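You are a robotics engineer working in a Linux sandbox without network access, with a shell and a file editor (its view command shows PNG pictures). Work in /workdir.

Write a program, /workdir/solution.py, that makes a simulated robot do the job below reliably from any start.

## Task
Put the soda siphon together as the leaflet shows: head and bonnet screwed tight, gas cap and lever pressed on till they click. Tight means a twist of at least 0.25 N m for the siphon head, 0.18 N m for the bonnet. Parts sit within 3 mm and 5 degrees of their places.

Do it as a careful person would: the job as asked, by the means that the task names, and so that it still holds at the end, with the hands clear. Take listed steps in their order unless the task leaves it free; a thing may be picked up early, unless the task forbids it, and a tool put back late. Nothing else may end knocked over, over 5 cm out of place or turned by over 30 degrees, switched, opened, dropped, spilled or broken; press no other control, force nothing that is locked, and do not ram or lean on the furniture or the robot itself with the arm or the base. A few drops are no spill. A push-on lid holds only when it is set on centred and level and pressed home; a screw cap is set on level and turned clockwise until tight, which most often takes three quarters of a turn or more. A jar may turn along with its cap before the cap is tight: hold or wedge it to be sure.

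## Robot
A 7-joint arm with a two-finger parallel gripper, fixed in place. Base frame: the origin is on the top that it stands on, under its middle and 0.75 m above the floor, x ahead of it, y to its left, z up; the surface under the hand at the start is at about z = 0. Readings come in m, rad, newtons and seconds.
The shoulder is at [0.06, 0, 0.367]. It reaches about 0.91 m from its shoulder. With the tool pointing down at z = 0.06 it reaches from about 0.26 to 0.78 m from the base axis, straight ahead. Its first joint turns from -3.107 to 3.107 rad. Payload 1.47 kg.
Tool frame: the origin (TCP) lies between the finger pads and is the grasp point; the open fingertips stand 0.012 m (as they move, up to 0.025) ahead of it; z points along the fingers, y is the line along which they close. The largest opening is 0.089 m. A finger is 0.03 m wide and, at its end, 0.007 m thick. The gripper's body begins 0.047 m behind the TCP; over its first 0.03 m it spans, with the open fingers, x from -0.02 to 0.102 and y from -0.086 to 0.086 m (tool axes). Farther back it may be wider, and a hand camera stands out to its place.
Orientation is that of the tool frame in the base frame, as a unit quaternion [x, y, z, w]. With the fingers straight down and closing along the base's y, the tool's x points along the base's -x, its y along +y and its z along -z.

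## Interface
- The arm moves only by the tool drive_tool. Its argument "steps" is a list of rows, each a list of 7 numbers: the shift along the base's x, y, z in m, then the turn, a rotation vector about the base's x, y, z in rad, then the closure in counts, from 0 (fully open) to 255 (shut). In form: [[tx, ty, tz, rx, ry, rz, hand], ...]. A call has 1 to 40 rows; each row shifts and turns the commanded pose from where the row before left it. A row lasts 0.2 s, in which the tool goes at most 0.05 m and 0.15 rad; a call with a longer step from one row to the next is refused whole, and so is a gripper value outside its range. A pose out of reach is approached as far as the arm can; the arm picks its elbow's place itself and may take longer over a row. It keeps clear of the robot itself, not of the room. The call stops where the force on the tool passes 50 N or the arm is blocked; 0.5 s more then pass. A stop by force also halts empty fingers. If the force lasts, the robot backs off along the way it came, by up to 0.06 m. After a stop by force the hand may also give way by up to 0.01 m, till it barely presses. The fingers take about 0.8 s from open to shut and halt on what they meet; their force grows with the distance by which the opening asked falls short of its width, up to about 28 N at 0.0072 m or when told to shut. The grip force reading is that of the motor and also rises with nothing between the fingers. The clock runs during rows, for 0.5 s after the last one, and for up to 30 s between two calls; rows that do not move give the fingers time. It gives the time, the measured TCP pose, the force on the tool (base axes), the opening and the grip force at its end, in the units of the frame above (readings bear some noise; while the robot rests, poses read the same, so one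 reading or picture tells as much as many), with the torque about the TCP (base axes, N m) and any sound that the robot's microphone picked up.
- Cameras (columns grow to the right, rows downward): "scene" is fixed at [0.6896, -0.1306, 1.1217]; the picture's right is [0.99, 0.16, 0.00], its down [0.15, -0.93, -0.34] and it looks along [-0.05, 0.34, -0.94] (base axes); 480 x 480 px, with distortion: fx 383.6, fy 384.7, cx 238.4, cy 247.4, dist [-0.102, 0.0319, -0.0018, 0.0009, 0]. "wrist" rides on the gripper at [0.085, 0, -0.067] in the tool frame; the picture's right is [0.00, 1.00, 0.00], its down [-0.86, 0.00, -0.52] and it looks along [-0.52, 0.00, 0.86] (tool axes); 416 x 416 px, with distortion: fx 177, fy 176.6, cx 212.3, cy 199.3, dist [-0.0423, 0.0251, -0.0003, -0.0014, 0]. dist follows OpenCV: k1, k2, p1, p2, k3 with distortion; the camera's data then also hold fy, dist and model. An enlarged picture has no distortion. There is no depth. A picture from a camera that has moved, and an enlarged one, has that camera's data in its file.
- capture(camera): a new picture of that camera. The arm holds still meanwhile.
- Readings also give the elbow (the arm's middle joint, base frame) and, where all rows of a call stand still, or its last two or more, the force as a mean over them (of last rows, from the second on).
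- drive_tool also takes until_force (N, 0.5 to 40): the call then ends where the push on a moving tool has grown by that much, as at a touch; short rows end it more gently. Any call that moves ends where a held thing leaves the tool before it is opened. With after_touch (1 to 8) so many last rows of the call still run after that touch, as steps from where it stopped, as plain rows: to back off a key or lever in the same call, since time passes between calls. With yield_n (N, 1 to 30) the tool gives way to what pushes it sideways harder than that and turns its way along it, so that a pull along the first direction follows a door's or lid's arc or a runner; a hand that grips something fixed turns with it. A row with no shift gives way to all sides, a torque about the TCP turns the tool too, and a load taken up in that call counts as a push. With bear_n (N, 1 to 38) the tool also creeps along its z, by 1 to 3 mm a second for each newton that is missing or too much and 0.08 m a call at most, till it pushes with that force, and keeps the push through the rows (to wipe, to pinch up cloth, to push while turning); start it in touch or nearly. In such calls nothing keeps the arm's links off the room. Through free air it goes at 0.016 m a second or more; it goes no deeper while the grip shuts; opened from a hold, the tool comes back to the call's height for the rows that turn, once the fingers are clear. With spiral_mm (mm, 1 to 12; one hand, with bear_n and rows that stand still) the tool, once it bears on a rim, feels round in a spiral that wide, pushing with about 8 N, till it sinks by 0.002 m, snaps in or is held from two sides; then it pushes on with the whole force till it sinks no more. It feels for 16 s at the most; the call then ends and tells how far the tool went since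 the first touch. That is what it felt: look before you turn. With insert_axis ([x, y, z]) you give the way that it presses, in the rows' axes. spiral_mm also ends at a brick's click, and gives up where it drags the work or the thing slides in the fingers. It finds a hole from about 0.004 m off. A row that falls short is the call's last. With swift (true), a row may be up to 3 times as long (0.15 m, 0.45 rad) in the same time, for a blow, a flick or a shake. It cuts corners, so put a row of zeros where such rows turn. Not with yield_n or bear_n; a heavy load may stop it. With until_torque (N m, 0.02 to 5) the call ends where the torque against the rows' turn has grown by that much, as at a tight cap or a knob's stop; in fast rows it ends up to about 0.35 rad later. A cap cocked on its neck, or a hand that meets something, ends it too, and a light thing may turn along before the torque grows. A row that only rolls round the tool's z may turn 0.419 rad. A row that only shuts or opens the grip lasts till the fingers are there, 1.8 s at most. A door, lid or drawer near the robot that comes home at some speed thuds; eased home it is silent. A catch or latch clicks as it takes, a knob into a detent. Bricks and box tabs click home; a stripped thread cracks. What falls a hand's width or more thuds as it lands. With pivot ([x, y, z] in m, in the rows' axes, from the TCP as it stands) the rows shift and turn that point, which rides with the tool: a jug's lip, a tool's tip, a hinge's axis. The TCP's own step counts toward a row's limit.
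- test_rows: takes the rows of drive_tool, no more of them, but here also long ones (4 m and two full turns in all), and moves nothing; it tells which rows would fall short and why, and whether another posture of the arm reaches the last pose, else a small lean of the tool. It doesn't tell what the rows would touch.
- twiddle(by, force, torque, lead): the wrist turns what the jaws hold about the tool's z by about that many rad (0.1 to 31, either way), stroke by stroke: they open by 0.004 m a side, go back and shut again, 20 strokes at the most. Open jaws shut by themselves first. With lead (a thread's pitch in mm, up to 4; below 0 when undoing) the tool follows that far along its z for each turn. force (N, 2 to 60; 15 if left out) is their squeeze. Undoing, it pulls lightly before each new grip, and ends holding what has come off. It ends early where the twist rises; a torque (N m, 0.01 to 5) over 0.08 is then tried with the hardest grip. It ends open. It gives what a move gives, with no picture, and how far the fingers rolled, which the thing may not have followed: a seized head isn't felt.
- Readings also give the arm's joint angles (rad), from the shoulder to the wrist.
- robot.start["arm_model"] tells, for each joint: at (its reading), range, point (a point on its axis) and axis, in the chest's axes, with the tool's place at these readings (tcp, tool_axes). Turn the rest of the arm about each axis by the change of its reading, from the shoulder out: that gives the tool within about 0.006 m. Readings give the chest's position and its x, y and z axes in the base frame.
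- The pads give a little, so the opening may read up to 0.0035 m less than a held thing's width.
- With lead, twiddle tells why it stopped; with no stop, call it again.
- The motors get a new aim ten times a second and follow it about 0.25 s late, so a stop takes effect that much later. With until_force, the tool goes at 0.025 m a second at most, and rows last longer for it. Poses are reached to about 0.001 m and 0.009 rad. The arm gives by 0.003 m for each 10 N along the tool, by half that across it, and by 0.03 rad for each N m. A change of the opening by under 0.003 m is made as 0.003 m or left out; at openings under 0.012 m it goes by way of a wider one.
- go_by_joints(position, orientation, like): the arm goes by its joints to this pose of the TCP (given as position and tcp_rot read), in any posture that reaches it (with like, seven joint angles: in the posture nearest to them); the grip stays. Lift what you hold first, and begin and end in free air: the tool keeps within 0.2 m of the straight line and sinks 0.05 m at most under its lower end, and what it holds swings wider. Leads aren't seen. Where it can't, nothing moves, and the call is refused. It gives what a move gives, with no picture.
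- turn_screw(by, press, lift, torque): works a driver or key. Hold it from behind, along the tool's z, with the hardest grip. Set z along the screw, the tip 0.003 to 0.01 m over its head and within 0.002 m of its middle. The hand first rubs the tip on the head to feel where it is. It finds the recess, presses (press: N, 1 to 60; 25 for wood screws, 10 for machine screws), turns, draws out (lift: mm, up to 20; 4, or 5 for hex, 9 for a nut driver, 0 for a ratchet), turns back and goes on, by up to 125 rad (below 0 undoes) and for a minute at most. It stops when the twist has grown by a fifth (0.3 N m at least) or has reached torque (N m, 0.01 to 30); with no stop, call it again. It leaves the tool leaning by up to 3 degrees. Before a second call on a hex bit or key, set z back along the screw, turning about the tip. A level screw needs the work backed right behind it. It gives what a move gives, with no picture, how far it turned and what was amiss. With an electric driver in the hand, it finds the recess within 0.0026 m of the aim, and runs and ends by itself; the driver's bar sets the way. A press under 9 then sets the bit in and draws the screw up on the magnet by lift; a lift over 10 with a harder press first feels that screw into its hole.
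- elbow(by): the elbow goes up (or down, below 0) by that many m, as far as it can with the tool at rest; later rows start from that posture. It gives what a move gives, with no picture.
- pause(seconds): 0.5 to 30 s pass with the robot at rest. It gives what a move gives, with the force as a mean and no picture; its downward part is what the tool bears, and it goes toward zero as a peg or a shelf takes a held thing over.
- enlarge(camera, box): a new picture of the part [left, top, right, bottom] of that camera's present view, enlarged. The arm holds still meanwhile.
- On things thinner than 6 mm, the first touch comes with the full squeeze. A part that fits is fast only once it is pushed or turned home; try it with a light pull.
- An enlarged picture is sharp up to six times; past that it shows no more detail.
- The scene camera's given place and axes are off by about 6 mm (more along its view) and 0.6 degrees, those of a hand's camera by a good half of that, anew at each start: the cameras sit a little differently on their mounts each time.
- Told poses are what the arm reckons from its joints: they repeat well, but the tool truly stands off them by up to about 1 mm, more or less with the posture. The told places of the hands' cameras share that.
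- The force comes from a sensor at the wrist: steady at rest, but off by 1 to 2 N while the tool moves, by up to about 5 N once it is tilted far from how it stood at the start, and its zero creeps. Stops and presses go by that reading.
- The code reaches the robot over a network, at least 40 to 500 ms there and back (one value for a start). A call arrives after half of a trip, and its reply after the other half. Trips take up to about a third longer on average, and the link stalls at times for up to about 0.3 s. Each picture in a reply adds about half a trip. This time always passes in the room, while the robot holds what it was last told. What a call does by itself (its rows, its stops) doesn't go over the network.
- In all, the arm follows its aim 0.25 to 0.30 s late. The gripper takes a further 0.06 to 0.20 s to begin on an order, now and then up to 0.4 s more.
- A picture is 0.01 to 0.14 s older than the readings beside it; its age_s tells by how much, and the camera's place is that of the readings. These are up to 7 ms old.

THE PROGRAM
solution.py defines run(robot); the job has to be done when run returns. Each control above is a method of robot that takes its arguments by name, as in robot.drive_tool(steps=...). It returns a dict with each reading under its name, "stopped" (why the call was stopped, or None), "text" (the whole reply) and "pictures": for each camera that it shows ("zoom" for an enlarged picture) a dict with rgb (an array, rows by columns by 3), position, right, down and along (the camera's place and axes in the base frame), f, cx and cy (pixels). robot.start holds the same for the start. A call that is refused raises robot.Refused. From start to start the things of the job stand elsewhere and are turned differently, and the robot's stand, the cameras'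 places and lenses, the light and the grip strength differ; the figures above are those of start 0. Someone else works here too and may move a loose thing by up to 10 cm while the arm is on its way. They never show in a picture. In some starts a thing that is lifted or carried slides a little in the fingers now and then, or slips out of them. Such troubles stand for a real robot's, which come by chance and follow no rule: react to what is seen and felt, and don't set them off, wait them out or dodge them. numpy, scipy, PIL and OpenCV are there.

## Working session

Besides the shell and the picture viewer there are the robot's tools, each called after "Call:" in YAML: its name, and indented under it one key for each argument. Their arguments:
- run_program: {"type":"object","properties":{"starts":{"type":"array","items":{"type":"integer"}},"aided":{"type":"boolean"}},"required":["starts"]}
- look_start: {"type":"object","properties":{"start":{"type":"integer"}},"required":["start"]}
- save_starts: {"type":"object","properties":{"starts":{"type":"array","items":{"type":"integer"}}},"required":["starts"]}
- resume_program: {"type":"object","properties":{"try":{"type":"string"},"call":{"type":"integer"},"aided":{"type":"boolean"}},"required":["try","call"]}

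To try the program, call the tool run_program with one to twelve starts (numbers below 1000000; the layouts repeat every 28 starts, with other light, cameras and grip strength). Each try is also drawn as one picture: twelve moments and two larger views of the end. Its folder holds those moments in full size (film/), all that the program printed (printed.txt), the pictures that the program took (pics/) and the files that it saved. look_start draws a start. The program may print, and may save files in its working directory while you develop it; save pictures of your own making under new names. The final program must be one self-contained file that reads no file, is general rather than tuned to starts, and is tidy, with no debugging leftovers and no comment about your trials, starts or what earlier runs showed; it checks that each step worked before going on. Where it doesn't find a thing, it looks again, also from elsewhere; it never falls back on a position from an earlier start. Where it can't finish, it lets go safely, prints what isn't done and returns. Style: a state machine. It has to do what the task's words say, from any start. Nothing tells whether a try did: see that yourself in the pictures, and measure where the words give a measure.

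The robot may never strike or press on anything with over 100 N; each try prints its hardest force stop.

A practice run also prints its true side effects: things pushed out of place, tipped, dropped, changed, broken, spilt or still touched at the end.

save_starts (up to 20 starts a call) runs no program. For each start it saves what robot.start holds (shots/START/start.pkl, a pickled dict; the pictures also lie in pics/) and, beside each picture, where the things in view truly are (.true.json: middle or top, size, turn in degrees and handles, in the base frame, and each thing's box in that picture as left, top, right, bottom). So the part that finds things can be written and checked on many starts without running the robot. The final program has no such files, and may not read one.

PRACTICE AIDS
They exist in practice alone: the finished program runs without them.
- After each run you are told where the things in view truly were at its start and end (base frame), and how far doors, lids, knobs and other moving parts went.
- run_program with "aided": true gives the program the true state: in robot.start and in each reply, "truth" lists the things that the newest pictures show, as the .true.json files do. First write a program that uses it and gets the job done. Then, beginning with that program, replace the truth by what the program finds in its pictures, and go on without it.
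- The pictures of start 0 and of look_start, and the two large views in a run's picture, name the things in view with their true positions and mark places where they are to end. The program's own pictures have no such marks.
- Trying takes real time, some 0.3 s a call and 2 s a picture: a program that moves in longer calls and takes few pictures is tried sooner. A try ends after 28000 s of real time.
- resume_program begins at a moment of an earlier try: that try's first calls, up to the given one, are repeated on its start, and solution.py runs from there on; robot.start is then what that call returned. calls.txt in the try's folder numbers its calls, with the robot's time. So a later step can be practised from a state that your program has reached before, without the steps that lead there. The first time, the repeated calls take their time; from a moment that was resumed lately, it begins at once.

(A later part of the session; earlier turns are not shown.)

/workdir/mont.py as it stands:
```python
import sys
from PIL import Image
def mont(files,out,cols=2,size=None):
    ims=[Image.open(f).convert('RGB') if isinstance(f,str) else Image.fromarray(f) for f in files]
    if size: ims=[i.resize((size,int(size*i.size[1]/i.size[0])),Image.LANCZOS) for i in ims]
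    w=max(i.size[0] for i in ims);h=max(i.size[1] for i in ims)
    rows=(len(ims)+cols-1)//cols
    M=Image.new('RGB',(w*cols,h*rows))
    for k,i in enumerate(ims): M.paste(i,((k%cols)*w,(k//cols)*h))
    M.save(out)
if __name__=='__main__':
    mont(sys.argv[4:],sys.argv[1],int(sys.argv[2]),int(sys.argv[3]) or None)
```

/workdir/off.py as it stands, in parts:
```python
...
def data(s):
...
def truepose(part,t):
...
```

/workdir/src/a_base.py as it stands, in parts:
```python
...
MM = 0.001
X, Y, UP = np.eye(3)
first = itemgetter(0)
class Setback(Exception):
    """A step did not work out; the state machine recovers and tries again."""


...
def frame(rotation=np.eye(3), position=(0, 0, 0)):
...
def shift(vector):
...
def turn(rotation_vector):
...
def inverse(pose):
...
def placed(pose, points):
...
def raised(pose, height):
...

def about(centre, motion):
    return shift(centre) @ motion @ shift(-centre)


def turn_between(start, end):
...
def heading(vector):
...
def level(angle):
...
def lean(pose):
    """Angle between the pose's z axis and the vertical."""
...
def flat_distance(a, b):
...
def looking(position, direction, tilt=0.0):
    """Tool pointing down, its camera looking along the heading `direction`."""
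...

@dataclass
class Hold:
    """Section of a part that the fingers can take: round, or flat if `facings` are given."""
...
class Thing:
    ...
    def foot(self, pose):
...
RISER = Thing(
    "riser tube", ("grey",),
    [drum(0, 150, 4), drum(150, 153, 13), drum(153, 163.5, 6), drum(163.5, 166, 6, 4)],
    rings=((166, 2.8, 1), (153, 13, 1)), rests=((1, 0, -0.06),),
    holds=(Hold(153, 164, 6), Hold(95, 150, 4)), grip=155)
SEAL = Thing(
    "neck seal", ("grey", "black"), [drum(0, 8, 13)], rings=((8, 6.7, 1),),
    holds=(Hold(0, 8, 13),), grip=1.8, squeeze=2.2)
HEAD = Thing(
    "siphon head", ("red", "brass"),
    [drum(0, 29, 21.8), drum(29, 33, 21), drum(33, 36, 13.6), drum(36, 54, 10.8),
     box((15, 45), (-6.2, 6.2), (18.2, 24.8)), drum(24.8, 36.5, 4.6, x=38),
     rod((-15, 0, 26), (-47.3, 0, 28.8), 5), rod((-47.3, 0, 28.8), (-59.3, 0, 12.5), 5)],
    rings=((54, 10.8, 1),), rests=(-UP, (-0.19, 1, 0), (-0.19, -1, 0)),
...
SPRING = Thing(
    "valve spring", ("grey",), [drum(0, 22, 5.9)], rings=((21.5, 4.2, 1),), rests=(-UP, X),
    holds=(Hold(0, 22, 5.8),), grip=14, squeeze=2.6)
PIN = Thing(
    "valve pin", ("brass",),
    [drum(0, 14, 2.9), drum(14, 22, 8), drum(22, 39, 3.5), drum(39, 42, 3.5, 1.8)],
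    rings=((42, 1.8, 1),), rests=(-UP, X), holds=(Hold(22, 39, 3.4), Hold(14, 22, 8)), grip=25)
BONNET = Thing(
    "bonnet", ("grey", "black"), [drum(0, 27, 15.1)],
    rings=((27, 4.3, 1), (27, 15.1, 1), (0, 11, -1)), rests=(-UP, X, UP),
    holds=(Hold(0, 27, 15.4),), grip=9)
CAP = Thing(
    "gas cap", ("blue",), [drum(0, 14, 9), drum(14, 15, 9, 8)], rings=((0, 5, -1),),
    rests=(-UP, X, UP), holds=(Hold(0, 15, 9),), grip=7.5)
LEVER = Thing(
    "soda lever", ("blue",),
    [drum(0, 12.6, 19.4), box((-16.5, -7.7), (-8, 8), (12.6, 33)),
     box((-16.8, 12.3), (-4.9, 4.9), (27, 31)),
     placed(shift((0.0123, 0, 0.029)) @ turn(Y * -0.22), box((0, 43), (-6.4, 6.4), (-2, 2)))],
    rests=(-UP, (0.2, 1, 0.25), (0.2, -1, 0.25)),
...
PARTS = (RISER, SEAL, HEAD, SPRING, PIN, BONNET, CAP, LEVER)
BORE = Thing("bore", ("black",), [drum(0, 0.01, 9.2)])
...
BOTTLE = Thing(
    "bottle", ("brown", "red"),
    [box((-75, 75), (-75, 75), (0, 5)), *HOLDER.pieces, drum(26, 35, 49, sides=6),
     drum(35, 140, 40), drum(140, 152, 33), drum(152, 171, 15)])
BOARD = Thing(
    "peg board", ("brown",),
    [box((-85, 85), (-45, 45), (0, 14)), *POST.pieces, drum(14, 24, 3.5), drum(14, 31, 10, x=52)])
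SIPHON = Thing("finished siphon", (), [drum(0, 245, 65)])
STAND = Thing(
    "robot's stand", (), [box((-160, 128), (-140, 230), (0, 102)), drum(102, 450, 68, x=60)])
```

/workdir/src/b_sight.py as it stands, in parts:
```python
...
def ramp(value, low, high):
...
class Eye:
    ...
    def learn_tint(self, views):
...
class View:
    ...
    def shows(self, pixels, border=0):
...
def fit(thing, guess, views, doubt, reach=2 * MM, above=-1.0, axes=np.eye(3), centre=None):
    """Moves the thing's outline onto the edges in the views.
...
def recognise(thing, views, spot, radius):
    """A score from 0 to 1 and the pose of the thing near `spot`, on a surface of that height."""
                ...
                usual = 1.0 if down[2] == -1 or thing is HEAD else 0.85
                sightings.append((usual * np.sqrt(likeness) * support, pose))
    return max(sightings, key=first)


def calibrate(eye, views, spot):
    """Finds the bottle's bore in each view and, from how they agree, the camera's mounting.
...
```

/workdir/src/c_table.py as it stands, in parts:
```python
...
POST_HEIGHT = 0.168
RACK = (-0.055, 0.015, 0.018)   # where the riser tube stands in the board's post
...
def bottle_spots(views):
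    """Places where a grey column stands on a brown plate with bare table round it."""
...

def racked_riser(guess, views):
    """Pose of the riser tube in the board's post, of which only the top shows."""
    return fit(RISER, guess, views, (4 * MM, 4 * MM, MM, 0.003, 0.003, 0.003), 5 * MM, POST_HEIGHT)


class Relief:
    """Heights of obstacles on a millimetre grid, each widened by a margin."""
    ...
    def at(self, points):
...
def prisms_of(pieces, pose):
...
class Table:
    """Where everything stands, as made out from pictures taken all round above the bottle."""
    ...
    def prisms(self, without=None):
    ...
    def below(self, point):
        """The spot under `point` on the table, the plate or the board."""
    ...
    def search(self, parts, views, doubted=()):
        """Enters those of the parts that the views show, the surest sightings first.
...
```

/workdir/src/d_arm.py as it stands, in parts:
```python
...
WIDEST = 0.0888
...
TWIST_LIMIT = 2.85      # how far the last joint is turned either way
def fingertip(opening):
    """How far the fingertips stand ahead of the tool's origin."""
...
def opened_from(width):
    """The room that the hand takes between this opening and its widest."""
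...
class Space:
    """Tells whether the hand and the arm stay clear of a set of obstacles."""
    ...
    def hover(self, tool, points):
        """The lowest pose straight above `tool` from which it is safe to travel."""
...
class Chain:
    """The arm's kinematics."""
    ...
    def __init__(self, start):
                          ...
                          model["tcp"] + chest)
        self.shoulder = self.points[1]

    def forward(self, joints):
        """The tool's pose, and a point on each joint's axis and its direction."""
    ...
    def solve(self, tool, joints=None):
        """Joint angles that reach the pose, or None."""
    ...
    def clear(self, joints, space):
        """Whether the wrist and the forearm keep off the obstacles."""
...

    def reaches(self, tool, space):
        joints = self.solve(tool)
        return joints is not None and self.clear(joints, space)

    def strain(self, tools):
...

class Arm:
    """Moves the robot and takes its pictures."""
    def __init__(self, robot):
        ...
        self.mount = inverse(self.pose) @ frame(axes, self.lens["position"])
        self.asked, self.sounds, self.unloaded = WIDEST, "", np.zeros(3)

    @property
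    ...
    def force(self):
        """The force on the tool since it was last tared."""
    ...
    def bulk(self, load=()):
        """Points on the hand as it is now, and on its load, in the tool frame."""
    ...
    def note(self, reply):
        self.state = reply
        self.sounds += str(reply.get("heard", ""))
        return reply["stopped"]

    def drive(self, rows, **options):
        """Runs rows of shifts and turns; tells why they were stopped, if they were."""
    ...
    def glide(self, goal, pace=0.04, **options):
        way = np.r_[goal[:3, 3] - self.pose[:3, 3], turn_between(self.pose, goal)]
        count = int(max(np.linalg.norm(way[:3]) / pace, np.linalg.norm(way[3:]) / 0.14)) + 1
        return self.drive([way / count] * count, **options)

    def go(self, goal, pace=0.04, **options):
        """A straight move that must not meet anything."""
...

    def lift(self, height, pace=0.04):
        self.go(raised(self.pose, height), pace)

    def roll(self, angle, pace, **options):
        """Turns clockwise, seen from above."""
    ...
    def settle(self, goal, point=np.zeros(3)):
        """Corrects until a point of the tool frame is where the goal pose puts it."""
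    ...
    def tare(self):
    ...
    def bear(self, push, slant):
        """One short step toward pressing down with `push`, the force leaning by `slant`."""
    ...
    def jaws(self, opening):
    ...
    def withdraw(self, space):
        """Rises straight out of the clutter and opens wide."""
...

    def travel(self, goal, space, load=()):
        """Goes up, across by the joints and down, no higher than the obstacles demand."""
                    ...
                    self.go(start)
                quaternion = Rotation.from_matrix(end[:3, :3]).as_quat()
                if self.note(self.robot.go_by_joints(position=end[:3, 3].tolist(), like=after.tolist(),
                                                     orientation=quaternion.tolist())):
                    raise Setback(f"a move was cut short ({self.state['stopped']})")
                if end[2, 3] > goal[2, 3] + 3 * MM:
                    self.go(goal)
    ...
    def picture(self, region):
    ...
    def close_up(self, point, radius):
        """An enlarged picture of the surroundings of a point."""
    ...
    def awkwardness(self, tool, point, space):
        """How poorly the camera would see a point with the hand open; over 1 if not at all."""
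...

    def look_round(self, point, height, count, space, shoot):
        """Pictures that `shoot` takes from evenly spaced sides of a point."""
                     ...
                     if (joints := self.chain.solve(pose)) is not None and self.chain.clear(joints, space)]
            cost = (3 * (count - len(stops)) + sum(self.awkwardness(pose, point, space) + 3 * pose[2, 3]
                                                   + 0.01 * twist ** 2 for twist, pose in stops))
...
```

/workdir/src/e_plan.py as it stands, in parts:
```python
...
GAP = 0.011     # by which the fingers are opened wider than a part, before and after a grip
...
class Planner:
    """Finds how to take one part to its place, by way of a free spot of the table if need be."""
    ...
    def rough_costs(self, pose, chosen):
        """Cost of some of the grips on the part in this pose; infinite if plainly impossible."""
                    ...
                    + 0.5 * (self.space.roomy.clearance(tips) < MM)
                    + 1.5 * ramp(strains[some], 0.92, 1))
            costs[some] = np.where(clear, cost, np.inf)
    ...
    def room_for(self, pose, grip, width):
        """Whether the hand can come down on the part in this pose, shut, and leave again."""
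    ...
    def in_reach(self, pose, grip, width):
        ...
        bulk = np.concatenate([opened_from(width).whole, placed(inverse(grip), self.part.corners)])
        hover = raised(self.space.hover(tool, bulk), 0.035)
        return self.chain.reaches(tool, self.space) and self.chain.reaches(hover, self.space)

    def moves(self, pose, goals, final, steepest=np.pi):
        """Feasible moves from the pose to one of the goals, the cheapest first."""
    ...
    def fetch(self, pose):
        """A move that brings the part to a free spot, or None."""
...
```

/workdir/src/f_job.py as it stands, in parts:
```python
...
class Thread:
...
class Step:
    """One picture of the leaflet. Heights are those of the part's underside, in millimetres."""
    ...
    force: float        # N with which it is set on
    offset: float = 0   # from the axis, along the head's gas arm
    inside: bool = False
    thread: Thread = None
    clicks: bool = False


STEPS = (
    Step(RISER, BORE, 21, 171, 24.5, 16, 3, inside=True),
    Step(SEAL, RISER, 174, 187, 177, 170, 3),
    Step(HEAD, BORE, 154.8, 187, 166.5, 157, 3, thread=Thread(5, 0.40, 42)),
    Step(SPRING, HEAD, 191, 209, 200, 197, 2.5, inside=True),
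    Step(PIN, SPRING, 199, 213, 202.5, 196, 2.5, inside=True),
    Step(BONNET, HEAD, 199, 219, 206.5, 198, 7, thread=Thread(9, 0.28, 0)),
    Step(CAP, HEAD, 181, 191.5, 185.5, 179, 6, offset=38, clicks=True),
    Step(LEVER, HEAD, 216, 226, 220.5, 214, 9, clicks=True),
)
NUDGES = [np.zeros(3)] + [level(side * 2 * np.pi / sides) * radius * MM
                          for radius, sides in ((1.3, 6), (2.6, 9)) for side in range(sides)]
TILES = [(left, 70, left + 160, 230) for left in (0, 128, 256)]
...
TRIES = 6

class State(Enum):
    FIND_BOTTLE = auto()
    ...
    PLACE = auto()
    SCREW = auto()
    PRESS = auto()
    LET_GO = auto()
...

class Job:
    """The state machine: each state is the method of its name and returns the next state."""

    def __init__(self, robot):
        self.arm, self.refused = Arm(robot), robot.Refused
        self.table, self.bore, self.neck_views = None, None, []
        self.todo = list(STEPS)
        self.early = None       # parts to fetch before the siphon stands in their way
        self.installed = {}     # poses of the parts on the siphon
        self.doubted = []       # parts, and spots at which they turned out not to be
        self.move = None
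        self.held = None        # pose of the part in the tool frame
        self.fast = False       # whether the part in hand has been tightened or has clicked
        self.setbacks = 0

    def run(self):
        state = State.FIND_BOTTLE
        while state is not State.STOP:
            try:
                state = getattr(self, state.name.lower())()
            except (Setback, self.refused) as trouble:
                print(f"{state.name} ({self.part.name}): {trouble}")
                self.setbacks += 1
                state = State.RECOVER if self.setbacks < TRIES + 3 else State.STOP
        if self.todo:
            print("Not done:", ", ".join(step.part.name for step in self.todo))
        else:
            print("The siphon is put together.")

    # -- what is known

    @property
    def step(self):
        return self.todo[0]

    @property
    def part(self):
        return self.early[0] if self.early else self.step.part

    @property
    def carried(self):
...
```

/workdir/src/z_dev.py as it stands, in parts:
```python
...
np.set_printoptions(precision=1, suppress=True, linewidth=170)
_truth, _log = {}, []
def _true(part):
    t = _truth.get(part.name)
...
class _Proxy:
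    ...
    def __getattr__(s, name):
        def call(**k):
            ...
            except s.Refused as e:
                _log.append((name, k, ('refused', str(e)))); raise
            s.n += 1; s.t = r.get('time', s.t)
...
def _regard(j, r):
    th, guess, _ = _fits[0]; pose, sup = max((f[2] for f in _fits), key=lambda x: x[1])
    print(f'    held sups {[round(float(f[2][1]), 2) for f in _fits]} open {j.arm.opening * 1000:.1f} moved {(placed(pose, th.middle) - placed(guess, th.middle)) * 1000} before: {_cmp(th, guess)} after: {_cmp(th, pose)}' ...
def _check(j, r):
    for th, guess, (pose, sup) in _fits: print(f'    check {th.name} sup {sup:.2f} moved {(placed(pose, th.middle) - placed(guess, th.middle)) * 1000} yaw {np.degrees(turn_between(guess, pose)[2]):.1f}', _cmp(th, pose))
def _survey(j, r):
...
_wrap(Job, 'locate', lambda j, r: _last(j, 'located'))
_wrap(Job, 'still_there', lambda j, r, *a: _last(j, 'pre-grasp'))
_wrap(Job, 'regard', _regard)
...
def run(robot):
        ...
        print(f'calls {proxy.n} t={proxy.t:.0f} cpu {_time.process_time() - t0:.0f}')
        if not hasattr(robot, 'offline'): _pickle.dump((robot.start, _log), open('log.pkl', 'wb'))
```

```bash
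cd /workdir && python3 - <<'E'
def sub(f,a,b):
    s=open(f).read(); assert s.count(a)==1,(f,a,s.count(a)); open(f,'w').write(s.replace(a,b))
sub('src/a_base.py','''    """A step did not work out; the state machine recovers and tries again."""
''','''    """A step did not work out; the state machine recovers and goes on with `then`, if given."""

    def __init__(self, reason, then=None):
        super().__init__(reason)
        self.then = then
''')
sub('src/a_base.py','holds=(Hold(0, 15, 9),), grip=7.5)','holds=(Hold(0, 15, 9),), grip=9)')
sub('src/d_arm.py','''    def reaches(self, tool, space):
        joints = self.solve(tool)
        return joints is not None and self.clear(joints, space)
''','''    def descends(self, top, tool, space):
        """Whether the tool can go straight down with the elbow open and the wrist bent."""
        if any(np.abs(tool - other).max() < 0.1 for other in self.barred):
            return False
        joints, drop = self.solve(top), top[2, 3] - tool[2, 3]
        bend = 0 if joints is None else np.sign(joints[5])
        for height in np.linspace(drop, 0, int(drop / 0.06) + 2):
            joints = self.solve(raised(tool, height), joints) if bend else None
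            if (joints is None or joints[3] > 2.93 or joints[5] * bend < 0.2
                    or not self.clear(joints, space)):
                return False
        return True
''')
sub('src/d_arm.py','''        self.shoulder = self.points[1]
''','''        self.shoulder = self.points[1]
        self.barred = []    # tool poses of which the arm has fallen short
''')
sub('src/e_plan.py','''        hover = raised(self.space.hover(tool, bulk), 0.035)
        return self.chain.reaches(tool, self.space) and self.chain.reaches(hover, self.space)
''','''        return self.chain.descends(raised(self.space.hover(tool, bulk), 0.035), tool, self.space)
''')
sub('src/e_plan.py','''                    + 1.5 * ramp(strains[some], 0.92, 1))''','''                    + 1.5 * ramp(strains[some], 0.92, 1) + ramp(strains[some], 0.45, 0.25))''')
sub('src/d_arm.py','''        self.asked, self.sounds, self.unloaded = WIDEST, "", np.zeros(3)
''','''        self.asked, self.unloaded = WIDEST, np.zeros(3)
        self.news = ""      # sounds and reasons for stops since the last grip
''')
sub('src/d_arm.py','''        self.sounds += str(reply.get("heard", ""))
''','''        self.news += f" {reply.get('heard')} {reply['stopped']}"
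''')
sub('src/d_arm.py','''        way = np.r_[goal[:3, 3] - self.pose[:3, 3], turn_between(self.pose, goal)]
        count = int(max(np.linalg.norm(way[:3]) / pace, np.linalg.norm(way[3:]) / 0.14)) + 1
        return self.drive([way / count] * count, **options)
''','''        """A straight move, `pace` to a row; tells why it was stopped, if it was."""
        way = np.r_[goal[:3, 3] - self.pose[:3, 3], turn_between(self.pose, goal)]
        count = int(max(np.linalg.norm(way[:3]) / pace, np.linalg.norm(way[3:]) / 0.14)) + 1
        stopped = self.drive([way / count] * count, **options)
        if "out of reach" in self.state["text"] and np.linalg.norm((goal - self.pose)[:3, 3]) > 5 * MM:
            self.chain.barred.append(goal)
            raise Setback("the arm falls short")
        return stopped
''')
sub('src/d_arm.py','''    def lift(self, height, pace=0.04):
        self.go(raised(self.pose, height), pace)

''','')
sub('src/d_arm.py','''                quaternion = Rotation.from_matrix(end[:3, :3]).as_quat()
                if self.note(self.robot.go_by_joints(position=end[:3, 3].tolist(), like=after.tolist(),
                                                     orientation=quaternion.tolist())):
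                    raise Setback(f"a move was cut short ({self.state['stopped']})")
''','''                self.swing(before, after)
''')
sub('src/d_arm.py','''    def travel(self, goal, space, load=()):''','''    def swing(self, start, end, halvings=3):
        """Goes by the joints; a way that the robot finds too wide is taken in halves."""
        pose = self.chain.forward(end)[0]
        try:
            stopped = self.note(self.robot.go_by_joints(
                position=pose[:3, 3].tolist(), like=end.tolist(),
                orientation=Rotation.from_matrix(pose[:3, :3]).as_quat().tolist()))
        except self.robot.Refused:
            if not halvings:
                raise
            self.swing(start, (start + end) / 2, halvings - 1)
            self.swing((start + end) / 2, end, halvings - 1)
        else:
            if stopped:
                raise Setback(f"a move was cut short ({stopped})")

    def travel(self, goal, space, load=()):''')
s=open('src/f_job.py').read()
i=s.index('class Job:')
s=s[:i]+'''class Job:
    """The state machine: each state is the method of its name and returns the next state."""

    def __init__(self, robot):
        self.arm, self.refused = Arm(robot), robot.Refused
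        self.table, self.bore, self.neck_views = None, None, []
        self.todo = list(STEPS)
        self.early = None       # parts to fetch before the siphon stands in their way
        self.installed = {}     # poses of the parts on the siphon
        self.doubted = []       # parts, and spots at which they turned out not to be
        self.move = None
        self.held = None        # pose of the part in the tool frame
        self.fast = False       # whether the part has been felt to be home
        self.setbacks, self.resume = 0, None

    def run(self):
        state = State.FIND_BOTTLE
        while state is not State.STOP:
            try:
                state = getattr(self, state.name.lower())()
            except (Setback, self.refused) as trouble:
                print(f"{self.part.name}, {state.name}: {trouble}")
                self.setbacks, self.resume = self.setbacks + 1, getattr(trouble, "then", None)
                state = State.RECOVER if self.setbacks < TRIES + 4 else State.STOP
        if self.todo:
            print("Not done:", ", ".join(step.part.name for step in self.todo))
        else:
            print("The siphon is put together.")

    # -- what is known

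    @property
    def step(self):
        return self.todo[0]

    @property
    def part(self):
        return self.early[0] if self.early else self.step.part

    @property
    def carried(self):
        return self.arm.pose @ self.held

    def space(self, without=None):
        return Space(self.table.prisms(without) if self.table else ANYWHERE)

    def seat(self):
        """The pose in which the step's part is to end."""
        step = self.step
        base = self.installed.get(step.base, shift(self.bore))
        return at_height(base @ shift(X * step.offset * MM), step.seat * MM)

    def install(self, part, pose):
        """Notes a part as standing straight on its seat, under its gripped section."""
        seat = next(step.seat for step in STEPS if step.part is part) * MM
        pose = shift(placed(pose, UP * part.grip * MM)) @ turn(UP * heading(pose[:3, 0]))
        self.installed[part] = self.table.parts[part] = at_height(pose, seat)

    def close_ups(self, point, radius, height, count=2):
        return self.arm.look_round(point, height, count, self.space(), self.space(without=self.part),
                                   lambda: [self.arm.close_up(point, radius)])

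    def sweep(self, point):
        return self.arm.look_round(point, 0.42, 4, self.space(), Space([]),
                                   lambda: [self.arm.picture(tile) for tile in TILES])

    # -- finding things

    def find_bottle(self):
        arm, overviews = self.arm, []
        side = np.copysign(0.5 + 0.25 * (self.setbacks % 3), arm.pose[1, 3])
        for azimuth in np.linspace(side, -side, 2 + self.setbacks):
            position = arm.chain.shoulder * (1, 1, 0) + 0.32 * level(azimuth) + 0.45 * UP
            arm.travel(looking(position, 0.6 * azimuth, 0.2), self.space())
            overviews.append(arm.picture((58, 10, 358, 310)))
        arm.eye.learn_tint(overviews)
        for spot in bottle_spots(overviews):
            self.neck_views = self.close_ups(spot, 0.04, 0.42, 4)
            self.bore = calibrate(arm.eye, self.neck_views, spot)
            if self.bore is not None:
                return State.SURVEY
        raise Setback("the bottle is not to be seen", State.FIND_BOTTLE)

    def survey(self):
        """Maps the table; for a part that does not show, looks again from other places."""
        parts = [step.part for step in self.todo if step.part not in self.installed]
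        views = self.sweep(self.bore)
        self.table = Table(views, self.bore)
        self.table.parts.update(self.installed)
        self.table.search(parts, views, self.doubted)
        stations = [spot for part, spot in self.doubted if part is self.part][-1:]
        stations += [self.bore + 0.25 * level(self.setbacks + side * np.pi / 2) for side in range(4)]
        for station in stations:
            if self.part not in self.table.parts:
                self.table.search(parts, self.sweep(station), self.doubted)
        if self.part not in self.table.parts:
            raise Setback("it is not to be seen", State.SURVEY)
        return State.PREPARE if self.early is None else State.LOCATE

    def prepare(self):
        """Refines the camera's mounting from close by and sees which parts have to go first."""
        arm, table = self.arm, self.table
        views = self.neck_views + self.close_ups(self.bore, 0.035, 0.23, 4)
        bore = calibrate(arm.eye, views, self.bore)
        if bore is None:
            raise Setback("the views of the bottle's neck do not agree", State.FIND_BOTTLE)
        self.bore, self.early = bore, []
        siphon = prisms_of(SIPHON.pieces, at_height(shift(bore), 0))
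        for part in (SPRING, PIN, BONNET, CAP, LEVER):
            if (part in table.parts
                    and not Planner(part, table, arm.chain, siphon).fetch(table.parts[part])
                    and Planner(part, table, arm.chain).fetch(table.parts[part])):
                self.early.append(part)
        return State.LOCATE

    def locate(self):
        """Measures the part's pose from two opposite sides."""
        part, table = self.part, self.table
        if part not in table.parts:
            return State.SURVEY
        guess = table.parts[part]
        spot, radius = showing(part, guess)
        views = self.close_ups(spot, radius + 0.012, 0.2 + spot[2] / 2)
        if racked(part, guess):
            pose, score = racked_riser(guess, views)
        else:
            score, pose = recognise(part, views, table.below(spot), 0.012)
        if score < 0.35:
            self.doubted.append((part, spot))
            raise Setback("it is not where it was seen", State.SURVEY)
        table.parts[part] = pose
        return State.PLAN

    # -- handling a part

    def plan(self):
        part, step = self.part, self.step
        pose, planner = self.table.parts[part], Planner(part, self.table, self.arm.chain)
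        if self.early:
            self.move = planner.fetch(pose)
        elif part in self.installed:
            self.move = next(planner.moves(pose, [pose], True, 0), None)
        else:
            seat = at_height(self.seat(), max(step.deepest, step.seat) * MM)
            yaws = [0] if part is LEVER else np.arange(12) * np.pi / 6
            self.move = planner.plan(pose, [seat @ turn(UP * yaw) for yaw in yaws],
                                     np.pi / 2 + 0.01 if step.inside else 0)
        if self.move is None:
            self.early = self.early[1:]
            raise Setback("there is no way to take it", None if part in self.installed else State.SURVEY)
        return State.PICK

    def pick(self):
        arm, part, move, space = self.arm, self.part, self.move, self.space()
        pose = self.table.parts[part]
        arm.travel(space.hover(pose @ move.grip, opened_from(move.width).whole), space)
        if part in self.installed:
            self.take(pose)
            return State.SCREW if self.step.thread else State.PRESS
        self.last_look(pose)
        self.take(pose)
        return State.PLACE if move.final else State.SET_DOWN

    def last_look(self, pose):
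        """Makes sure from above the part that it has not been moved meanwhile."""
        arm, part = self.arm, self.part
        spot, radius = showing(part, pose)
        if arm.awkwardness(arm.pose, spot, self.space(without=part)) < 0.8:
            seen, support = fit(part, pose, [arm.close_up(spot, radius)],
                                (3 * MM, 3 * MM, 0.3 * MM, 0.005, 0.005, 0.1), 3 * MM,
                                POST_HEIGHT if racked(part, pose) else -1)
            if support < 0.3 or flat_distance(placed(seen, part.middle), spot) > 4 * MM:
                raise Setback("it has been moved")

    def take(self, pose, gap=GAP):
        """Comes straight down and grips the part, which is at this pose."""
        arm, width, tool = self.arm, self.move.width, pose @ self.move.grip
        arm.jaws(width + gap)
        arm.settle(at_height(tool, arm.pose[2, 3]))
        arm.go(tool, 0.005, until_force=5)
        arm.settle(tool)
        arm.tare()
        arm.jaws(max(width - self.part.squeeze * MM, 0))
        arm.news = ""
        if not self.holding() or arm.opening > width + 3 * MM:
            raise Setback(f"the fingers shut to {arm.opening / MM:.1f} mm")
        held = inverse(arm.pose) @ pose
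        self.held = shift(Y * (inverse(self.move.grip) - held)[1, 3]) @ held

    def holding(self):
        """Whether something keeps the fingers apart; the soft seal hardly does."""
        arm = self.arm
        return "left the tool" not in arm.news and (
            self.part is SEAL or arm.opening > (arm.asked + self.move.width) / 2 - 0.3 * MM)

    def carry(self, goal):
        """Brings the part over the goal and sees how it sits in the fingers by then."""
        arm, space = self.arm, self.space(without=self.part)
        load = placed(self.held, self.part.corners)
        arm.go(space.hover(arm.pose, arm.bulk(load)), 0.02)
        arm.travel(space.hover(goal @ inverse(self.held), arm.bulk(load)), space, load)
        if not self.holding():
            raise Setback("it has slipped out of the fingers")
        self.regard()

    def regard(self):
        """Corrects the part's pose in the hand; it can only slide and swing between the pads."""
        arm, part, guess = self.arm, self.part, self.carried
        view = arm.close_up(placed(guess, part.middle), 1.2 * part.size + 0.008)
        across = arm.pose[:3, 1]
        along = level(heading(across) - np.pi / 2)
        doubt = (0.4 * MM, 0.2 * MM, 0.7 * MM, 0.002, 0.04 if part is RISER else 0.006,
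                 0.002 if part.round or lean(guess) > 0.3 else 0.1)
        sightings = []
        for slide in (0, 3, 6, 9):
            pose, support = fit(part, raised(guess, -slide * MM), [view], doubt, 2 * MM,
                                axes=np.array([along, across, np.cross(along, across)]).T,
                                centre=placed(arm.pose, UP * 0.02))
            sightings.append((support - 0.12 * (slide > 0), pose))
        support, pose = max(sightings, key=first)
        if support > 0.4:
            self.held = inverse(arm.pose) @ pose

    def set_down(self):
        """Sets the part on a spot of the table, from where it can be taken anew."""
        arm, part, goal = self.arm, self.part, self.move.goal
        self.carry(goal)
        tool = goal @ inverse(self.held)
        if not arm.glide(raised(tool, 6 * MM), 0.005, until_force=4):
            arm.settle(raised(tool, 6 * MM))
            arm.glide(raised(tool, -6 * MM), 0.002, until_force=2.5)
        if goal is not self.table.parts[part]:
            self.table.parts[part], self.early = goal, self.early[1:]
        self.release()
        return State.LOCATE

    def release(self):
        self.held = None
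        self.arm.jaws(self.move.width + GAP)
        self.arm.withdraw(self.space())

    def place(self):
        """Lowers the part into its place; where it lands on a rim, feels for the way nearby."""
        arm, step, goal = self.arm, self.step, self.move.goal
        if step.thread:
            goal = goal @ turn(UP * (arm.chain.solve(goal @ self.move.grip)[6] + TWIST_LIMIT))
        self.carry(goal)
        gripped = placed(self.held, UP * step.part.grip * MM)
        for nudge in NUDGES:
            over, down = (at_height(shift(nudge) @ goal, height * MM) @ inverse(self.held)
                          for height in (step.rim + 4, step.deepest))
            arm.glide(over, 0.005, until_force=step.force + 2)
            arm.settle(over, gripped)
            arm.tare()
            arm.glide(at_height(arm.pose, down[2, 3]), 0.002, until_force=step.force)
            if not self.holding():
                raise Setback("it has slipped out of the fingers")
            if self.carried[2, 3] < step.started * MM:
                self.install(step.part, self.carried)
                self.fast = step.finish is State.LET_GO
                return step.finish
        raise Setback("it does not go on")

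    # -- bringing a part home

    def tamp(self):
        """Lets the seal spring back to round, then pushes it down with the fingertips."""
        arm, top = self.arm, (self.step.seat + 8) * MM + fingertip(0.017)
        self.held = None
        arm.jaws(self.move.width + GAP)
        over = at_height(frame(arm.pose[:3, :3], self.seat()[:3, 3]), top + 0.02)
        arm.go(at_height(arm.pose, over[2, 3]), 0.01)
        arm.jaws(0.017)
        arm.settle(over)
        arm.glide(at_height(arm.pose, top - 6 * MM), 0.002, until_force=5)
        self.fast = abs(arm.pose[2, 3] - top) < 3 * MM
        self.release()
        return State.CHECK

    def screw(self):
        """Turns clockwise, stroke by stroke, until a fresh push meets the twist at once."""
        arm, thread = self.arm, self.step.thread
        for _ in range(14):
            start, pivot = arm.joints[6], (self.carried - arm.pose)[:3, 3] * (1, 1, 0)
            stopped = arm.roll(max(TWIST_LIMIT - start, 0), 0.05, pivot=pivot.tolist(),
                               bear_n=thread.push, until_torque=thread.twist)
            if "torque" not in str(stopped):
                self.regrip()
            elif arm.joints[6] - start < 0.4:
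                self.fast = True
                return State.LET_GO
        raise Setback("it does not get tight")

    def regrip(self):
        """Takes a new grip, turned back as far as the part's shape and the wrist allow."""
        arm, part, twist = self.arm, self.part, self.arm.joints[6]
        back = twist + TWIST_LIMIT if part.round else np.pi * (twist > 0.2)
        pose = at_height(self.seat(), self.carried[2, 3]) @ turn(
            UP * (heading(self.carried[:3, 0]) - heading(self.seat()[:3, 0]) + back))
        self.install(part, self.carried)
        self.held = None
        arm.jaws(self.move.width + 2 * GAP)
        arm.go(raised(arm.pose, self.step.thread.hop * MM))
        arm.roll(-back, 0.4)
        self.take(pose, 2 * GAP)

    def press(self):
        """Pushes harder and harder, along a line that does not tip the bottle, until it clicks."""
        arm, slant = self.arm, self.seat()[:3, 0] * self.step.offset / 250
        for _ in range(25):
            arm.bear(HARDEST_PUSH + 1, slant)
            self.fast = self.fast or "snap" in arm.news or "click" in arm.news
            if (self.fast or arm.force[2] > HARDEST_PUSH
                    or self.carried[2, 3] < (self.step.seat - 4) * MM):
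                break
        for _ in range(12):
            if arm.force[2] > 2:
                arm.bear(0, slant)
        return State.LET_GO

    def let_go(self):
        self.install(self.part, self.carried)
        self.release()
        return State.CHECK

    def check(self):
        """Sees from two sides whether the part sits in its place."""
        step, part, installed = self.step, self.part, self.installed
        views = self.close_ups(placed(installed[part], UP * part.grip * MM),
                               0.075 if HEAD in installed else 0.035, 0.27)
        if HEAD in installed and part is not HEAD:
            self.install(HEAD, seated(HEAD, installed[HEAD], views)[0])
        pose, support = seated(part, installed[part], views, step.rim * MM if step.inside else -1)
        if support < 0.3:
            del installed[part], self.table.parts[part]
            raise Setback("it is not in its place", State.SURVEY)
        self.install(part, pose)
        off = at_height(installed[part], pose[2, 3])[:3, 3] - self.seat()[:3, 3]
        if not self.fast or np.linalg.norm(off) > 2.7 * MM:
            if step.finish not in (State.SCREW, State.PRESS):
                self.table.parts[part] = at_height(installed.pop(part), pose[2, 3])
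            raise Setback(f"it is not home; off by {np.round(off / MM, 1)} mm", State.PLAN)
        self.todo.pop(0)
        self.setbacks, self.doubted = 0, []
        return State.LOCATE if self.todo else State.STOP

    def recover(self):
        """Puts back what the hand holds, gets clear, and begins the step anew or gives up."""
        arm, part = self.arm, self.part
        if self.held is not None and part not in self.installed:
            if not self.holding():
                self.resume = State.SURVEY
            elif self.setbacks < TRIES + 2:
                self.move.goal = self.table.parts[part]
                return State.SET_DOWN
            else:
                arm.glide(at_height(arm.pose, 0), 0.005, until_force=3)
        if arm.asked < WIDEST:
            self.release()
        if self.setbacks >= TRIES:
            return State.STOP
        if self.resume:
            return self.resume
        if self.early is None:
            return State.FIND_BOTTLE
        return State.CHECK if part in self.installed else State.LOCATE


def run(robot):
    Job(robot).run()
'''
# move State before Step, add finish
a=s.index('class State(Enum):'); b=s.index('class Job:')
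state=s[a:b].replace('    SCREW = auto()\n','    TAMP = auto()\n    SCREW = auto()\n'); s=s[:a].rstrip('\n')+'\n\n\n'+s[b:]
s=s.replace('@dataclass\nclass Thread:',state+'@dataclass\nclass Thread:')
s=s.replace('''    offset: float = 0   # from the axis, along the head's gas arm
    inside: bool = False
    thread: Thread = None
    clicks: bool = False
''','''    finish: State = State.LET_GO
    offset: float = 0   # from the axis, along the head's gas arm
    inside: bool = False
    thread: Thread = None
''')
a=s.index('STEPS = ('); b=s.index('NUDGES =')
s=s[:a]+'''STEPS = (
    Step(RISER, BORE, 21, 171, 24.5, 16, 3, inside=True),
    Step(SEAL, RISER, 174, 187, 189, 172, 2.5, State.TAMP),
    Step(HEAD, BORE, 154.8, 187, 167, 157, 3, State.SCREW, thread=Thread(5, 0.40, 44)),
    Step(SPRING, HEAD, 191, 209, 200, 197, 2.5, inside=True),
    Step(PIN, SPRING, 199, 213, 202.5, 196, 2.5, inside=True),
    Step(BONNET, HEAD, 199, 219, 206.5, 198, 7, State.SCREW, thread=Thread(9, 0.28, 1)),
    Step(CAP, HEAD, 181, 191.5, 185.5, 179, 6, State.PRESS, offset=38),
    Step(LEVER, HEAD, 216, 226, 220.5, 214, 9, State.PRESS),
)
'''+s[b:]
open('src/f_job.py','w').write(s)
sub('src/a_base.py','''def about(centre''','''def at_height(pose, height):
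    return raised(pose, height - pose[2, 3])


def about(centre''')
sub('src/c_table.py','''def racked_riser(guess, views):
    """Pose of the riser tube in the board's post, of which only the top shows."""
    return fit(RISER, guess, views, (4 * MM, 4 * MM, MM, 0.003, 0.003, 0.003), 5 * MM, POST_HEIGHT)
''','''def racked(part, pose):
    return part is RISER and lean(pose) < 0.3


def showing(part, pose):
    """Middle and radius of what shows of a loose part."""
    if racked(part, pose):
        return placed(pose, UP * 0.16), 0.025
    return placed(pose, part.middle), 1.3 * part.size + 0.006


def racked_riser(guess, views):
    """Pose of the riser tube in the board's post, of which only the top shows."""
    pose, support = fit(RISER, guess, views, (4 * MM, 4 * MM, MM, 1e-3, 1e-3, 1e-3), 5 * MM, POST_HEIGHT)
    return at_height(pose, RACK[2]), support


def seated(part, guess, views, above=-1.0):
    """Pose of a part on the siphon, where it may have turned a little since it was held."""
    yaws = [0] if part.round else np.arange(-4, 5) * 0.15
    return max((fit(part, guess @ turn(UP * yaw), views, (2 * MM, 2 * MM, 2 * MM, 0.005, 0.005, 0.1),
                    3 * MM, above) for yaw in yaws), key=itemgetter(1))
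''')
sub('src/b_sight.py','''                sightings.append((usual * np.sqrt(likeness) * support, pose))''','''                sightings.append((usual * np.sqrt(likeness) * support,
                                  raised(pose, spot[2] - thing.foot(pose))))''')
sub('src/d_arm.py','def look_round(self, point, height, count, space, shoot):','def look_round(self, point, height, count, space, screens, shoot):')
sub('src/d_arm.py','self.awkwardness(pose, point, space) + 3','self.awkwardness(pose, point, screens) + 3')
# dev
s=open('src/z_dev.py').read()
s=s.replace("_truth, _log = {}, []\n","""_truth, _log, _out, _print = {}, [], [], print
def print(*a, **k):
    _out.append(' '.join(map(str, a)))
    if _OFFLINE: _print(*a)
_OFFLINE = False
""")
s=s.replace("if not hasattr(robot, 'offline'): _pickle.dump((robot.start, _log), open('log.pkl', 'wb'))","""if not _OFFLINE:
            _pickle.dump((robot.start, _log), open('log.pkl', 'wb')); open('dev.txt', 'w').write('\\n'.join(_out) + '\\n')
            _print('\\n'.join(l[:110] for l in _out if l[0] not in ' ['))""")
s=s.replace("'still_there'","'last_look'")
s=s.replace("th, guess, _ = _fits[0]; pose, sup = max((f[2] for f in _fits), key=lambda x: x[1])","th, guess, _ = _fits[0]; pose = j.carried")
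s=s.replace("    for th, guess, (pose, sup) in _fits: print(f'    check","    for th, guess, (pose, sup) in [max((f for f in _fits if f[0] is t), key=lambda f: f[2][1]) for t in {f[0]: 0 for f in _fits}]: print(f'    check")
s=s.replace("_log.append((name, k, ('refused', str(e)))); raise","_log.append((name, k, ('refused', str(e)))); s.n += 1; print(f'      refused {name} {e}'); raise")
open('src/z_dev.py','w').write(s)
E
./build.sh dev; cat > t10.py <<'E'
from off import *
TH={t.name:t for t in (*PARTS,BOTTLE,BOARD,STAND)}
def table(s):
    d=pickle.load(open(f'v/table{s}.pkl','rb')); tb=Table.__new__(Table); tb.__dict__.update(d)
    tb.parts={TH[k]:v for k,v in d['parts'].items()}; tb.fixtures={TH[k]:v for k,v in d['fixtures'].items()}
    tb.ground=Relief([prisms_of(t.pieces,tb.fixtures[t])[0] for t in (BOTTLE,BOARD)],0); return tb
if __name__=='__main__':
  for s in map(int,sys.argv[1:]):
    tb=table(s); ch=Chain(pickle.load(open(f'shots/{s}/start.pkl','rb'))); T=data(s)[-1]['truth']
    for p in PARTS[1:]:
        tp=truepose(p,T[p.name]); tb.parts[p]=raised(tp,tb.ground.at(tp[:3,3])-p.foot(tp))
    o=f'{s}:'
    base=shift(tb.bore*[1,1,0])@turn(UP*s)
    siphon=prisms_of(SIPHON.pieces,base); t0=time.time()
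    for p in (SPRING,PIN,BONNET,CAP,LEVER):
        if not Planner(p,tb,ch,siphon).fetch(tb.parts[p]):
            m=Planner(p,tb,ch).fetch(tb.parts[p]); o+=f' early {p.name} {bool(m)} {time.time()-t0:.0f}s'
            if m: tb.parts[p]=m.goal
    for st in STEPS:
        p=st.part; seat=base@shift((st.offset*MM,0,st.seat*MM)); pose=tb.parts[p]
        goals=[at_height(seat,max(st.seat,st.deepest)*MM)@turn(UP*a) for a in (np.arange(12)*np.pi/6 if p is not LEVER else [0])]
        t0=time.time(); pl=Planner(p,tb,ch); w=''
        for k in range(4):
            m=pl.plan(pose,goals,1.58*st.inside)
            if m is None: w+=' FAIL'; break
            tl=lambda P:round(np.degrees(np.pi-lean(P@m.grip)))
            if not(m.final and tl(pose)==0 and k==0): w+=f' {tl(pose)}>{tl(m.goal)}'+('' if m.final else 'L' if lean(m.goal)>.1 else 'S')
            if m.final: break
            pose=m.goal
        if w: o+=f' |{p.name[-4:]}{w} {time.time()-t0:.0f}s'
        tb.parts[p]=seat
    print(o,flush=True)
E
time bash t10.sh
```

```text
1698 solution.py
0: early soda lever True 12s |head 11>11L 16>75S 0>0 4s |nnet 30>30S 0>0 0s
1: |tube 15>15 0s |head 48>45S 0>0 1s | pin 15>15 2s |nnet 15>15S 0>0 2s | cap 15>15S 0>0 2s |ever 15>15S 0>0 1s
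2: |head 30>60S 0>0 1s |nnet 30>30S 0>0 1s | cap 30>30S 0>0 1s |ever 45>45S 0>0 0s
3: early bonnet False 31s |head 11>11L 30>60S 0>0 3s | pin 15>15 3s |ever FAIL 38s
4: |head 30>60S 0>0 1s |ever 15>15S 0>0 1s
5: early soda lever True 7s |tube 15>15 1s |head 4>4L 30>60S 0>0 2s
6: |head 16>75S 0>0 1s | pin 15>15 3s |nnet 30>30S 0>0 1s
7: early gas cap True 7s |tube 15>15 1s |head 48>45S 0>0 0s | pin 15>15 1s
8: |tube 30>30 1s |head 45>45S 0>0 1s |nnet 15>15S 0>0 1s
9: |seal 60>60S 0>0 0s |head 62>30S 0>0 1s | pin 15>15 1s |nnet 45>45S 0>0 0s | cap 15>15S 0>0 1s |ever 45>45S 0>0 0s
10: |head 16>75S 0>0 1s |nnet 15>15S 0>0 0s
11: |tube 15>15 1s |seal 45>45S 0>0 0s |head 46>45S 0>0 1s | pin 15>15 2s |nnet 30>30S 0>0 2s |ever 30>30S 0>0 1s
12: |tube 15>15 0s |seal 15>15S 0>0 0s |head 46>45S 0>0 1s |nnet 15>15S 0>0 1s | cap 15>15S 0>0 1s |ever 15>15S 0>0 1s
13: |seal 15>15S 0>0 1s |head 48>45S 0>0 0s |ring 15>15 0s
14: early valve pin False 1s |tube 30>30 0s |seal 15>15S 0>0 1s |head 24>75S 0>0 0s |nnet 15>15S 0>0 3s | cap 15>15S 0>0 1s |ever 30>30S 0>0 1s
15: |seal 15>15S 0>0 1s |head 37>75S 0>0 0s |ring 15>15 1s | cap 15>15S 0>0 0s
16: |tube 30>30 1s |head 60>30S 0>0 0s |ring 15>15 1s | pin 15>15 2s
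17: |tube 15>15 2s |seal 15>15S 0>0 1s |head 11>11L 60>30S 0>0 5s | pin 15>15 1s |nnet 15>15S 0>0 2s |ever 30>30S 0>0 1s
18: early valve spring True 1s |seal FAIL 1s |head 60>30S 0>0 1s | pin 30>30 1s | cap 15>15S 0>0 1s
19: early gas cap True 9s |head 18>18L 60>30S 0>0 3s | pin 15>15 2s |nnet 15>15S 0>0 1s | cap 15>15S 0>0 2s |ever 15>15S 0>0 1s
real	3m25.827s
user	5m22.184s
sys	0m13.005s
```

```bash
cd /workdir && python3 - <<'E'
def sub(f,a,b):
    s=open(f).read(); assert s.count(a)==1,(f,a,s.count(a)); open(f,'w').write(s.replace(a,b))
s=open('src/d_arm.py').read()
a=s.index('    def descends('); b=s.index('class Arm:')
s=s[:a]+'''    def descends(self, top, tool, space):
        """Whether the tool can go straight down without a folded elbow or a flip of the wrist."""
        if any(np.abs(tool - other).max() < 0.1 for other in self.barred):
            return False
        joints, drop = None, top[2, 3] - tool[2, 3]
        for height in np.linspace(drop, 0, int(drop / 0.06) + 2):
            joints = self.solve(raised(tool, height), joints)
            if (joints is None or joints[3] > 2.93 or not self.clear(joints, space)
                    or abs(joints[5]) < 0.25 and abs(np.sin(joints[4])) > 0.4):
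                return False
        return True


'''+s[b:]
open('src/d_arm.py','w').write(s)
E
cat > t11.py <<'E'
from t10 import *
import off, collections
for arg in sys.argv[1:]:
    s,n=arg.split(':'); s=int(s); p={q.name[-3:]:q for q in PARTS}[n]
    tb=table(s); ch=Chain(pickle.load(open(f'shots/{s}/start.pkl','rb'))); T=data(s)[-1]['truth']
    for q in PARTS[1:]:
        tp=truepose(q,T[q.name]); tb.parts[q]=raised(tp,tb.ground.at(tp[:3,3])-q.foot(tp))
    base=shift(tb.bore*[1,1,0])@turn(UP*s)
    for st in STEPS:
        if st.part is p: break
        tb.parts[st.part]=base@shift((st.offset*MM,0,st.seat*MM))
    pl=Planner(p,tb,ch); pose=tb.parts[p]; print(arg,pose[:3,3]*1000,tb.bore*1000)
    ch_=np.arange(len(pl.grips.costs)); c=pl.grips.costs+pl.rough_costs(pose,ch_); idx=np.argsort(c)[:np.isfinite(c).sum()]
    C=collections.Counter(); seen=set()
    for i in idx:
        g,w=pl.grips.poses[i],pl.grips.widths[i]; tool=pose@g; key=np.round(g[:3,:3],2).tobytes()
        if key in seen: continue
        tl=round(np.degrees(np.pi-lean(tool)))
        if not pl.room_for(pose,g,w): continue
        seen.add(key)
        bulk=np.concatenate([opened_from(w).whole,placed(inverse(g),p.corners)]); top=raised(pl.space.hover(tool,bulk),.035)
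        j=None; drop=top[2,3]-tool[2,3]; why='ok'
        for h in np.linspace(drop,0,int(drop/.06)+2):
            j=ch.solve(raised(tool,h),j)
            w_='noik' if j is None else 'q4' if j[3]>2.93 else 'clear' if not ch.clear(j,pl.space) else 'wrist' if abs(j[5])<.25 and abs(np.sin(j[4]))>.4 else None
            if w_: why=w_+('top' if h==drop else 'bot' if h==0 else 'mid'); break
        C[tl,why]+=1
    print(sorted(C.items()))
E
python3 t11.py 18:eal 3:ver 1:net 1:cap 14:pin 3:net 12:eal 13:eal
```

```text
18:eal [181. -38.   0.] [456.  -38.7 170. ]Traceback (most recent call last):
  File "/workdir/t11.py", line 13, in <module>
    ch_=np.arange(len(pl.grips.costs)); c=pl.grips.costs+pl.rough_costs(pose,ch_); idx=np.argsort(c)[:np.isfinite(c).sum()]
                                                         ~~~~~~~~~~~~~~^^^^^^^^^^
  File "src/e_plan.py", line 80, in rough_costs
    tilts, strains = np.arccos(np.clip(-tools[:, 2, 2], -1, 1)), self.chain.strain(tools)
                                                                 ^^^^^^^^^^^^^^^^^
AttributeError: 'Chain' object has no attribute 'strain'
```

```bash
cd /workdir && python3 - <<'E'
s=open('src/d_arm.py').read()
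s=s.replace('''        return True


class Arm:''','''        return True

    def strain(self, tools):
        """Roughly how far the arm has to stretch for each pose; 1 is its full length."""
        wrists = tools[..., :3, 3] - 0.247 * tools[..., :3, 2] - self.shoulder
        along = (wrists * tools[..., :3, 2]).sum(axis=-1)
        across = np.sqrt(np.maximum((wrists ** 2).sum(axis=-1) - along ** 2, 0))
        return np.hypot(along, across - 0.076) / 0.645


class Arm:''')
open('src/d_arm.py','w').write(s)
E
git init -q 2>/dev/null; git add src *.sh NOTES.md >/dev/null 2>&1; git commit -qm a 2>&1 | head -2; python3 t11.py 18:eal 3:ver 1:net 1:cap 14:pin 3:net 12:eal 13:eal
```

```text
bash: line 123: git: command not found
18:eal [181. -38.   0.] [456.  -38.7 170. ]
[((30, 'q4mid'), 3), ((30, 'q4top'), 4), ((45, 'noikmid'), 2), ((45, 'noiktop'), 5), ((60, 'noikmid'), 1), ((60, 'noiktop'), 6)]
3:ver [751.3 244.4   0. ] [450.3 295.2 170. ]
[((0, 'ok'), 4), ((15, 'noiktop'), 1), ((15, 'ok'), 11), ((30, 'ok'), 8), ((30, 'wristtop'), 2), ((45, 'ok'), 6), ((60, 'clearmid'), 1), ((60, 'ok'), 1), ((75, 'clearmid'), 1), ((75, 'ok'), 1)]
1:net [ 420. -170.    0.] [ 449.8 -294.9  170. ]
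[((0, 'noiktop'), 4), ((0, 'ok'), 55), ((15, 'noikbot'), 1), ((15, 'noikmid'), 1), ((15, 'noiktop'), 2), ((15, 'ok'), 22), ((15, 'wristbot'), 4), ((15, 'wristmid'), 5), ((15, 'wristtop'), 7), ((30, 'noikmid'), 1), ((30, 'noiktop'), 1), ((30, 'ok'), 28), ((30, 'wristtop'), 4), ((45, 'noikbot'), 3), ((45, 'noikmid'), 1), ((45, 'noiktop'), 3), ((45, 'ok'), 21), ((60, 'noikmid'), 2), ((60, 'noiktop'), 6), ((60, 'ok'), 6), ((75, 'noikmid'), 1), ((75, 'noiktop'), 6), ((75, 'ok'), 4)]
1:cap [448. -64.   0.] [ 449.8 -294.9  170. ]
[((0, 'noiktop'), 3), ((0, 'ok'), 69), ((15, 'noiktop'), 2), ((15, 'ok'), 30), ((15, 'wristbot'), 2), ((15, 'wristmid'), 2), ((15, 'wristtop'), 12), ((30, 'noiktop'), 4), ((30, 'ok'), 40), ((30, 'wristtop'), 4), ((45, 'clearbot'), 1), ((45, 'clearmid'), 3), ((45, 'cleartop'), 1), ((45, 'noikbot'), 2), ((45, 'noikmid'), 2), ((45, 'noiktop'), 6), ((45, 'ok'), 32), ((60, 'clearbot'), 1), ((60, 'noikbot'), 2), ((60, 'noikmid'), 1), ((60, 'noiktop'), 10), ((60, 'ok'), 7)]
14:pin [ 604.2 -333.3    8. ] [ 450.3 -295.2  170. ]
[((0, 'ok'), 2), ((15, 'clearbot'), 2), ((15, 'ok'), 2)]
3:net [589. 176.   0.] [450.3 295.2 170. ]
[((0, 'noiktop'), 5), ((0, 'ok'), 67), ((15, 'noiktop'), 2), ((15, 'ok'), 37), ((15, 'wristbot'), 4), ((15, 'wristmid'), 4), ((30, 'clearbot'), 2), ((30, 'noiktop'), 4), ((30, 'ok'), 32), ((30, 'wristtop'), 4), ((45, 'noiktop'), 2), ((45, 'ok'), 24), ((60, 'clearbot'), 1), ((60, 'noikbot'), 2), ((60, 'ok'), 8), ((75, 'clearmid'), 2), ((75, 'noikmid'), 1), ((75, 'noiktop'), 1), ((75, 'ok'), 4)]
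12:eal [355. -73.   0.] [ 499.1 -145.1  170. ]
[((0, 'noiktop'), 3), ((0, 'ok'), 69), ((15, 'noikbot'), 1), ((15, 'noikmid'), 1), ((15, 'noiktop'), 2), ((15, 'ok'), 21), ((15, 'q4top'), 4), ((15, 'wristbot'), 2), ((15, 'wristmid'), 2), ((15, 'wristtop'), 12), ((30, 'noikbot'), 5), ((30, 'noiktop'), 6), ((30, 'ok'), 20), ((30, 'wristtop'), 4), ((45, 'noikbot'), 2), ((45, 'noikmid'), 2), ((45, 'noiktop'), 2), ((45, 'ok'), 2), ((45, 'q4top'), 2), ((60, 'noiktop'), 4)]
13:eal [396.  74.   0.] [549.7 194.7 170. ]
[((0, 'noiktop'), 4), ((0, 'ok'), 68), ((15, 'noikbot'), 1), ((15, 'noiktop'), 4), ((15, 'ok'), 26), ((15, 'wristbot'), 2), ((15, 'wristmid'), 2), ((15, 'wristtop'), 13), ((30, 'noikbot'), 3), ((30, 'noiktop'), 5), ((30, 'ok'), 36), ((30, 'q4top'), 2), ((45, 'noikbot'), 2), ((45, 'noikmid'), 1), ((45, 'noiktop'), 4), ((45, 'ok'), 8), ((45, 'q4top'), 1), ((60, 'noikbot'), 1), ((60, 'noikmid'), 1), ((60, 'noiktop'), 6), ((60, 'ok'), 2)]
```

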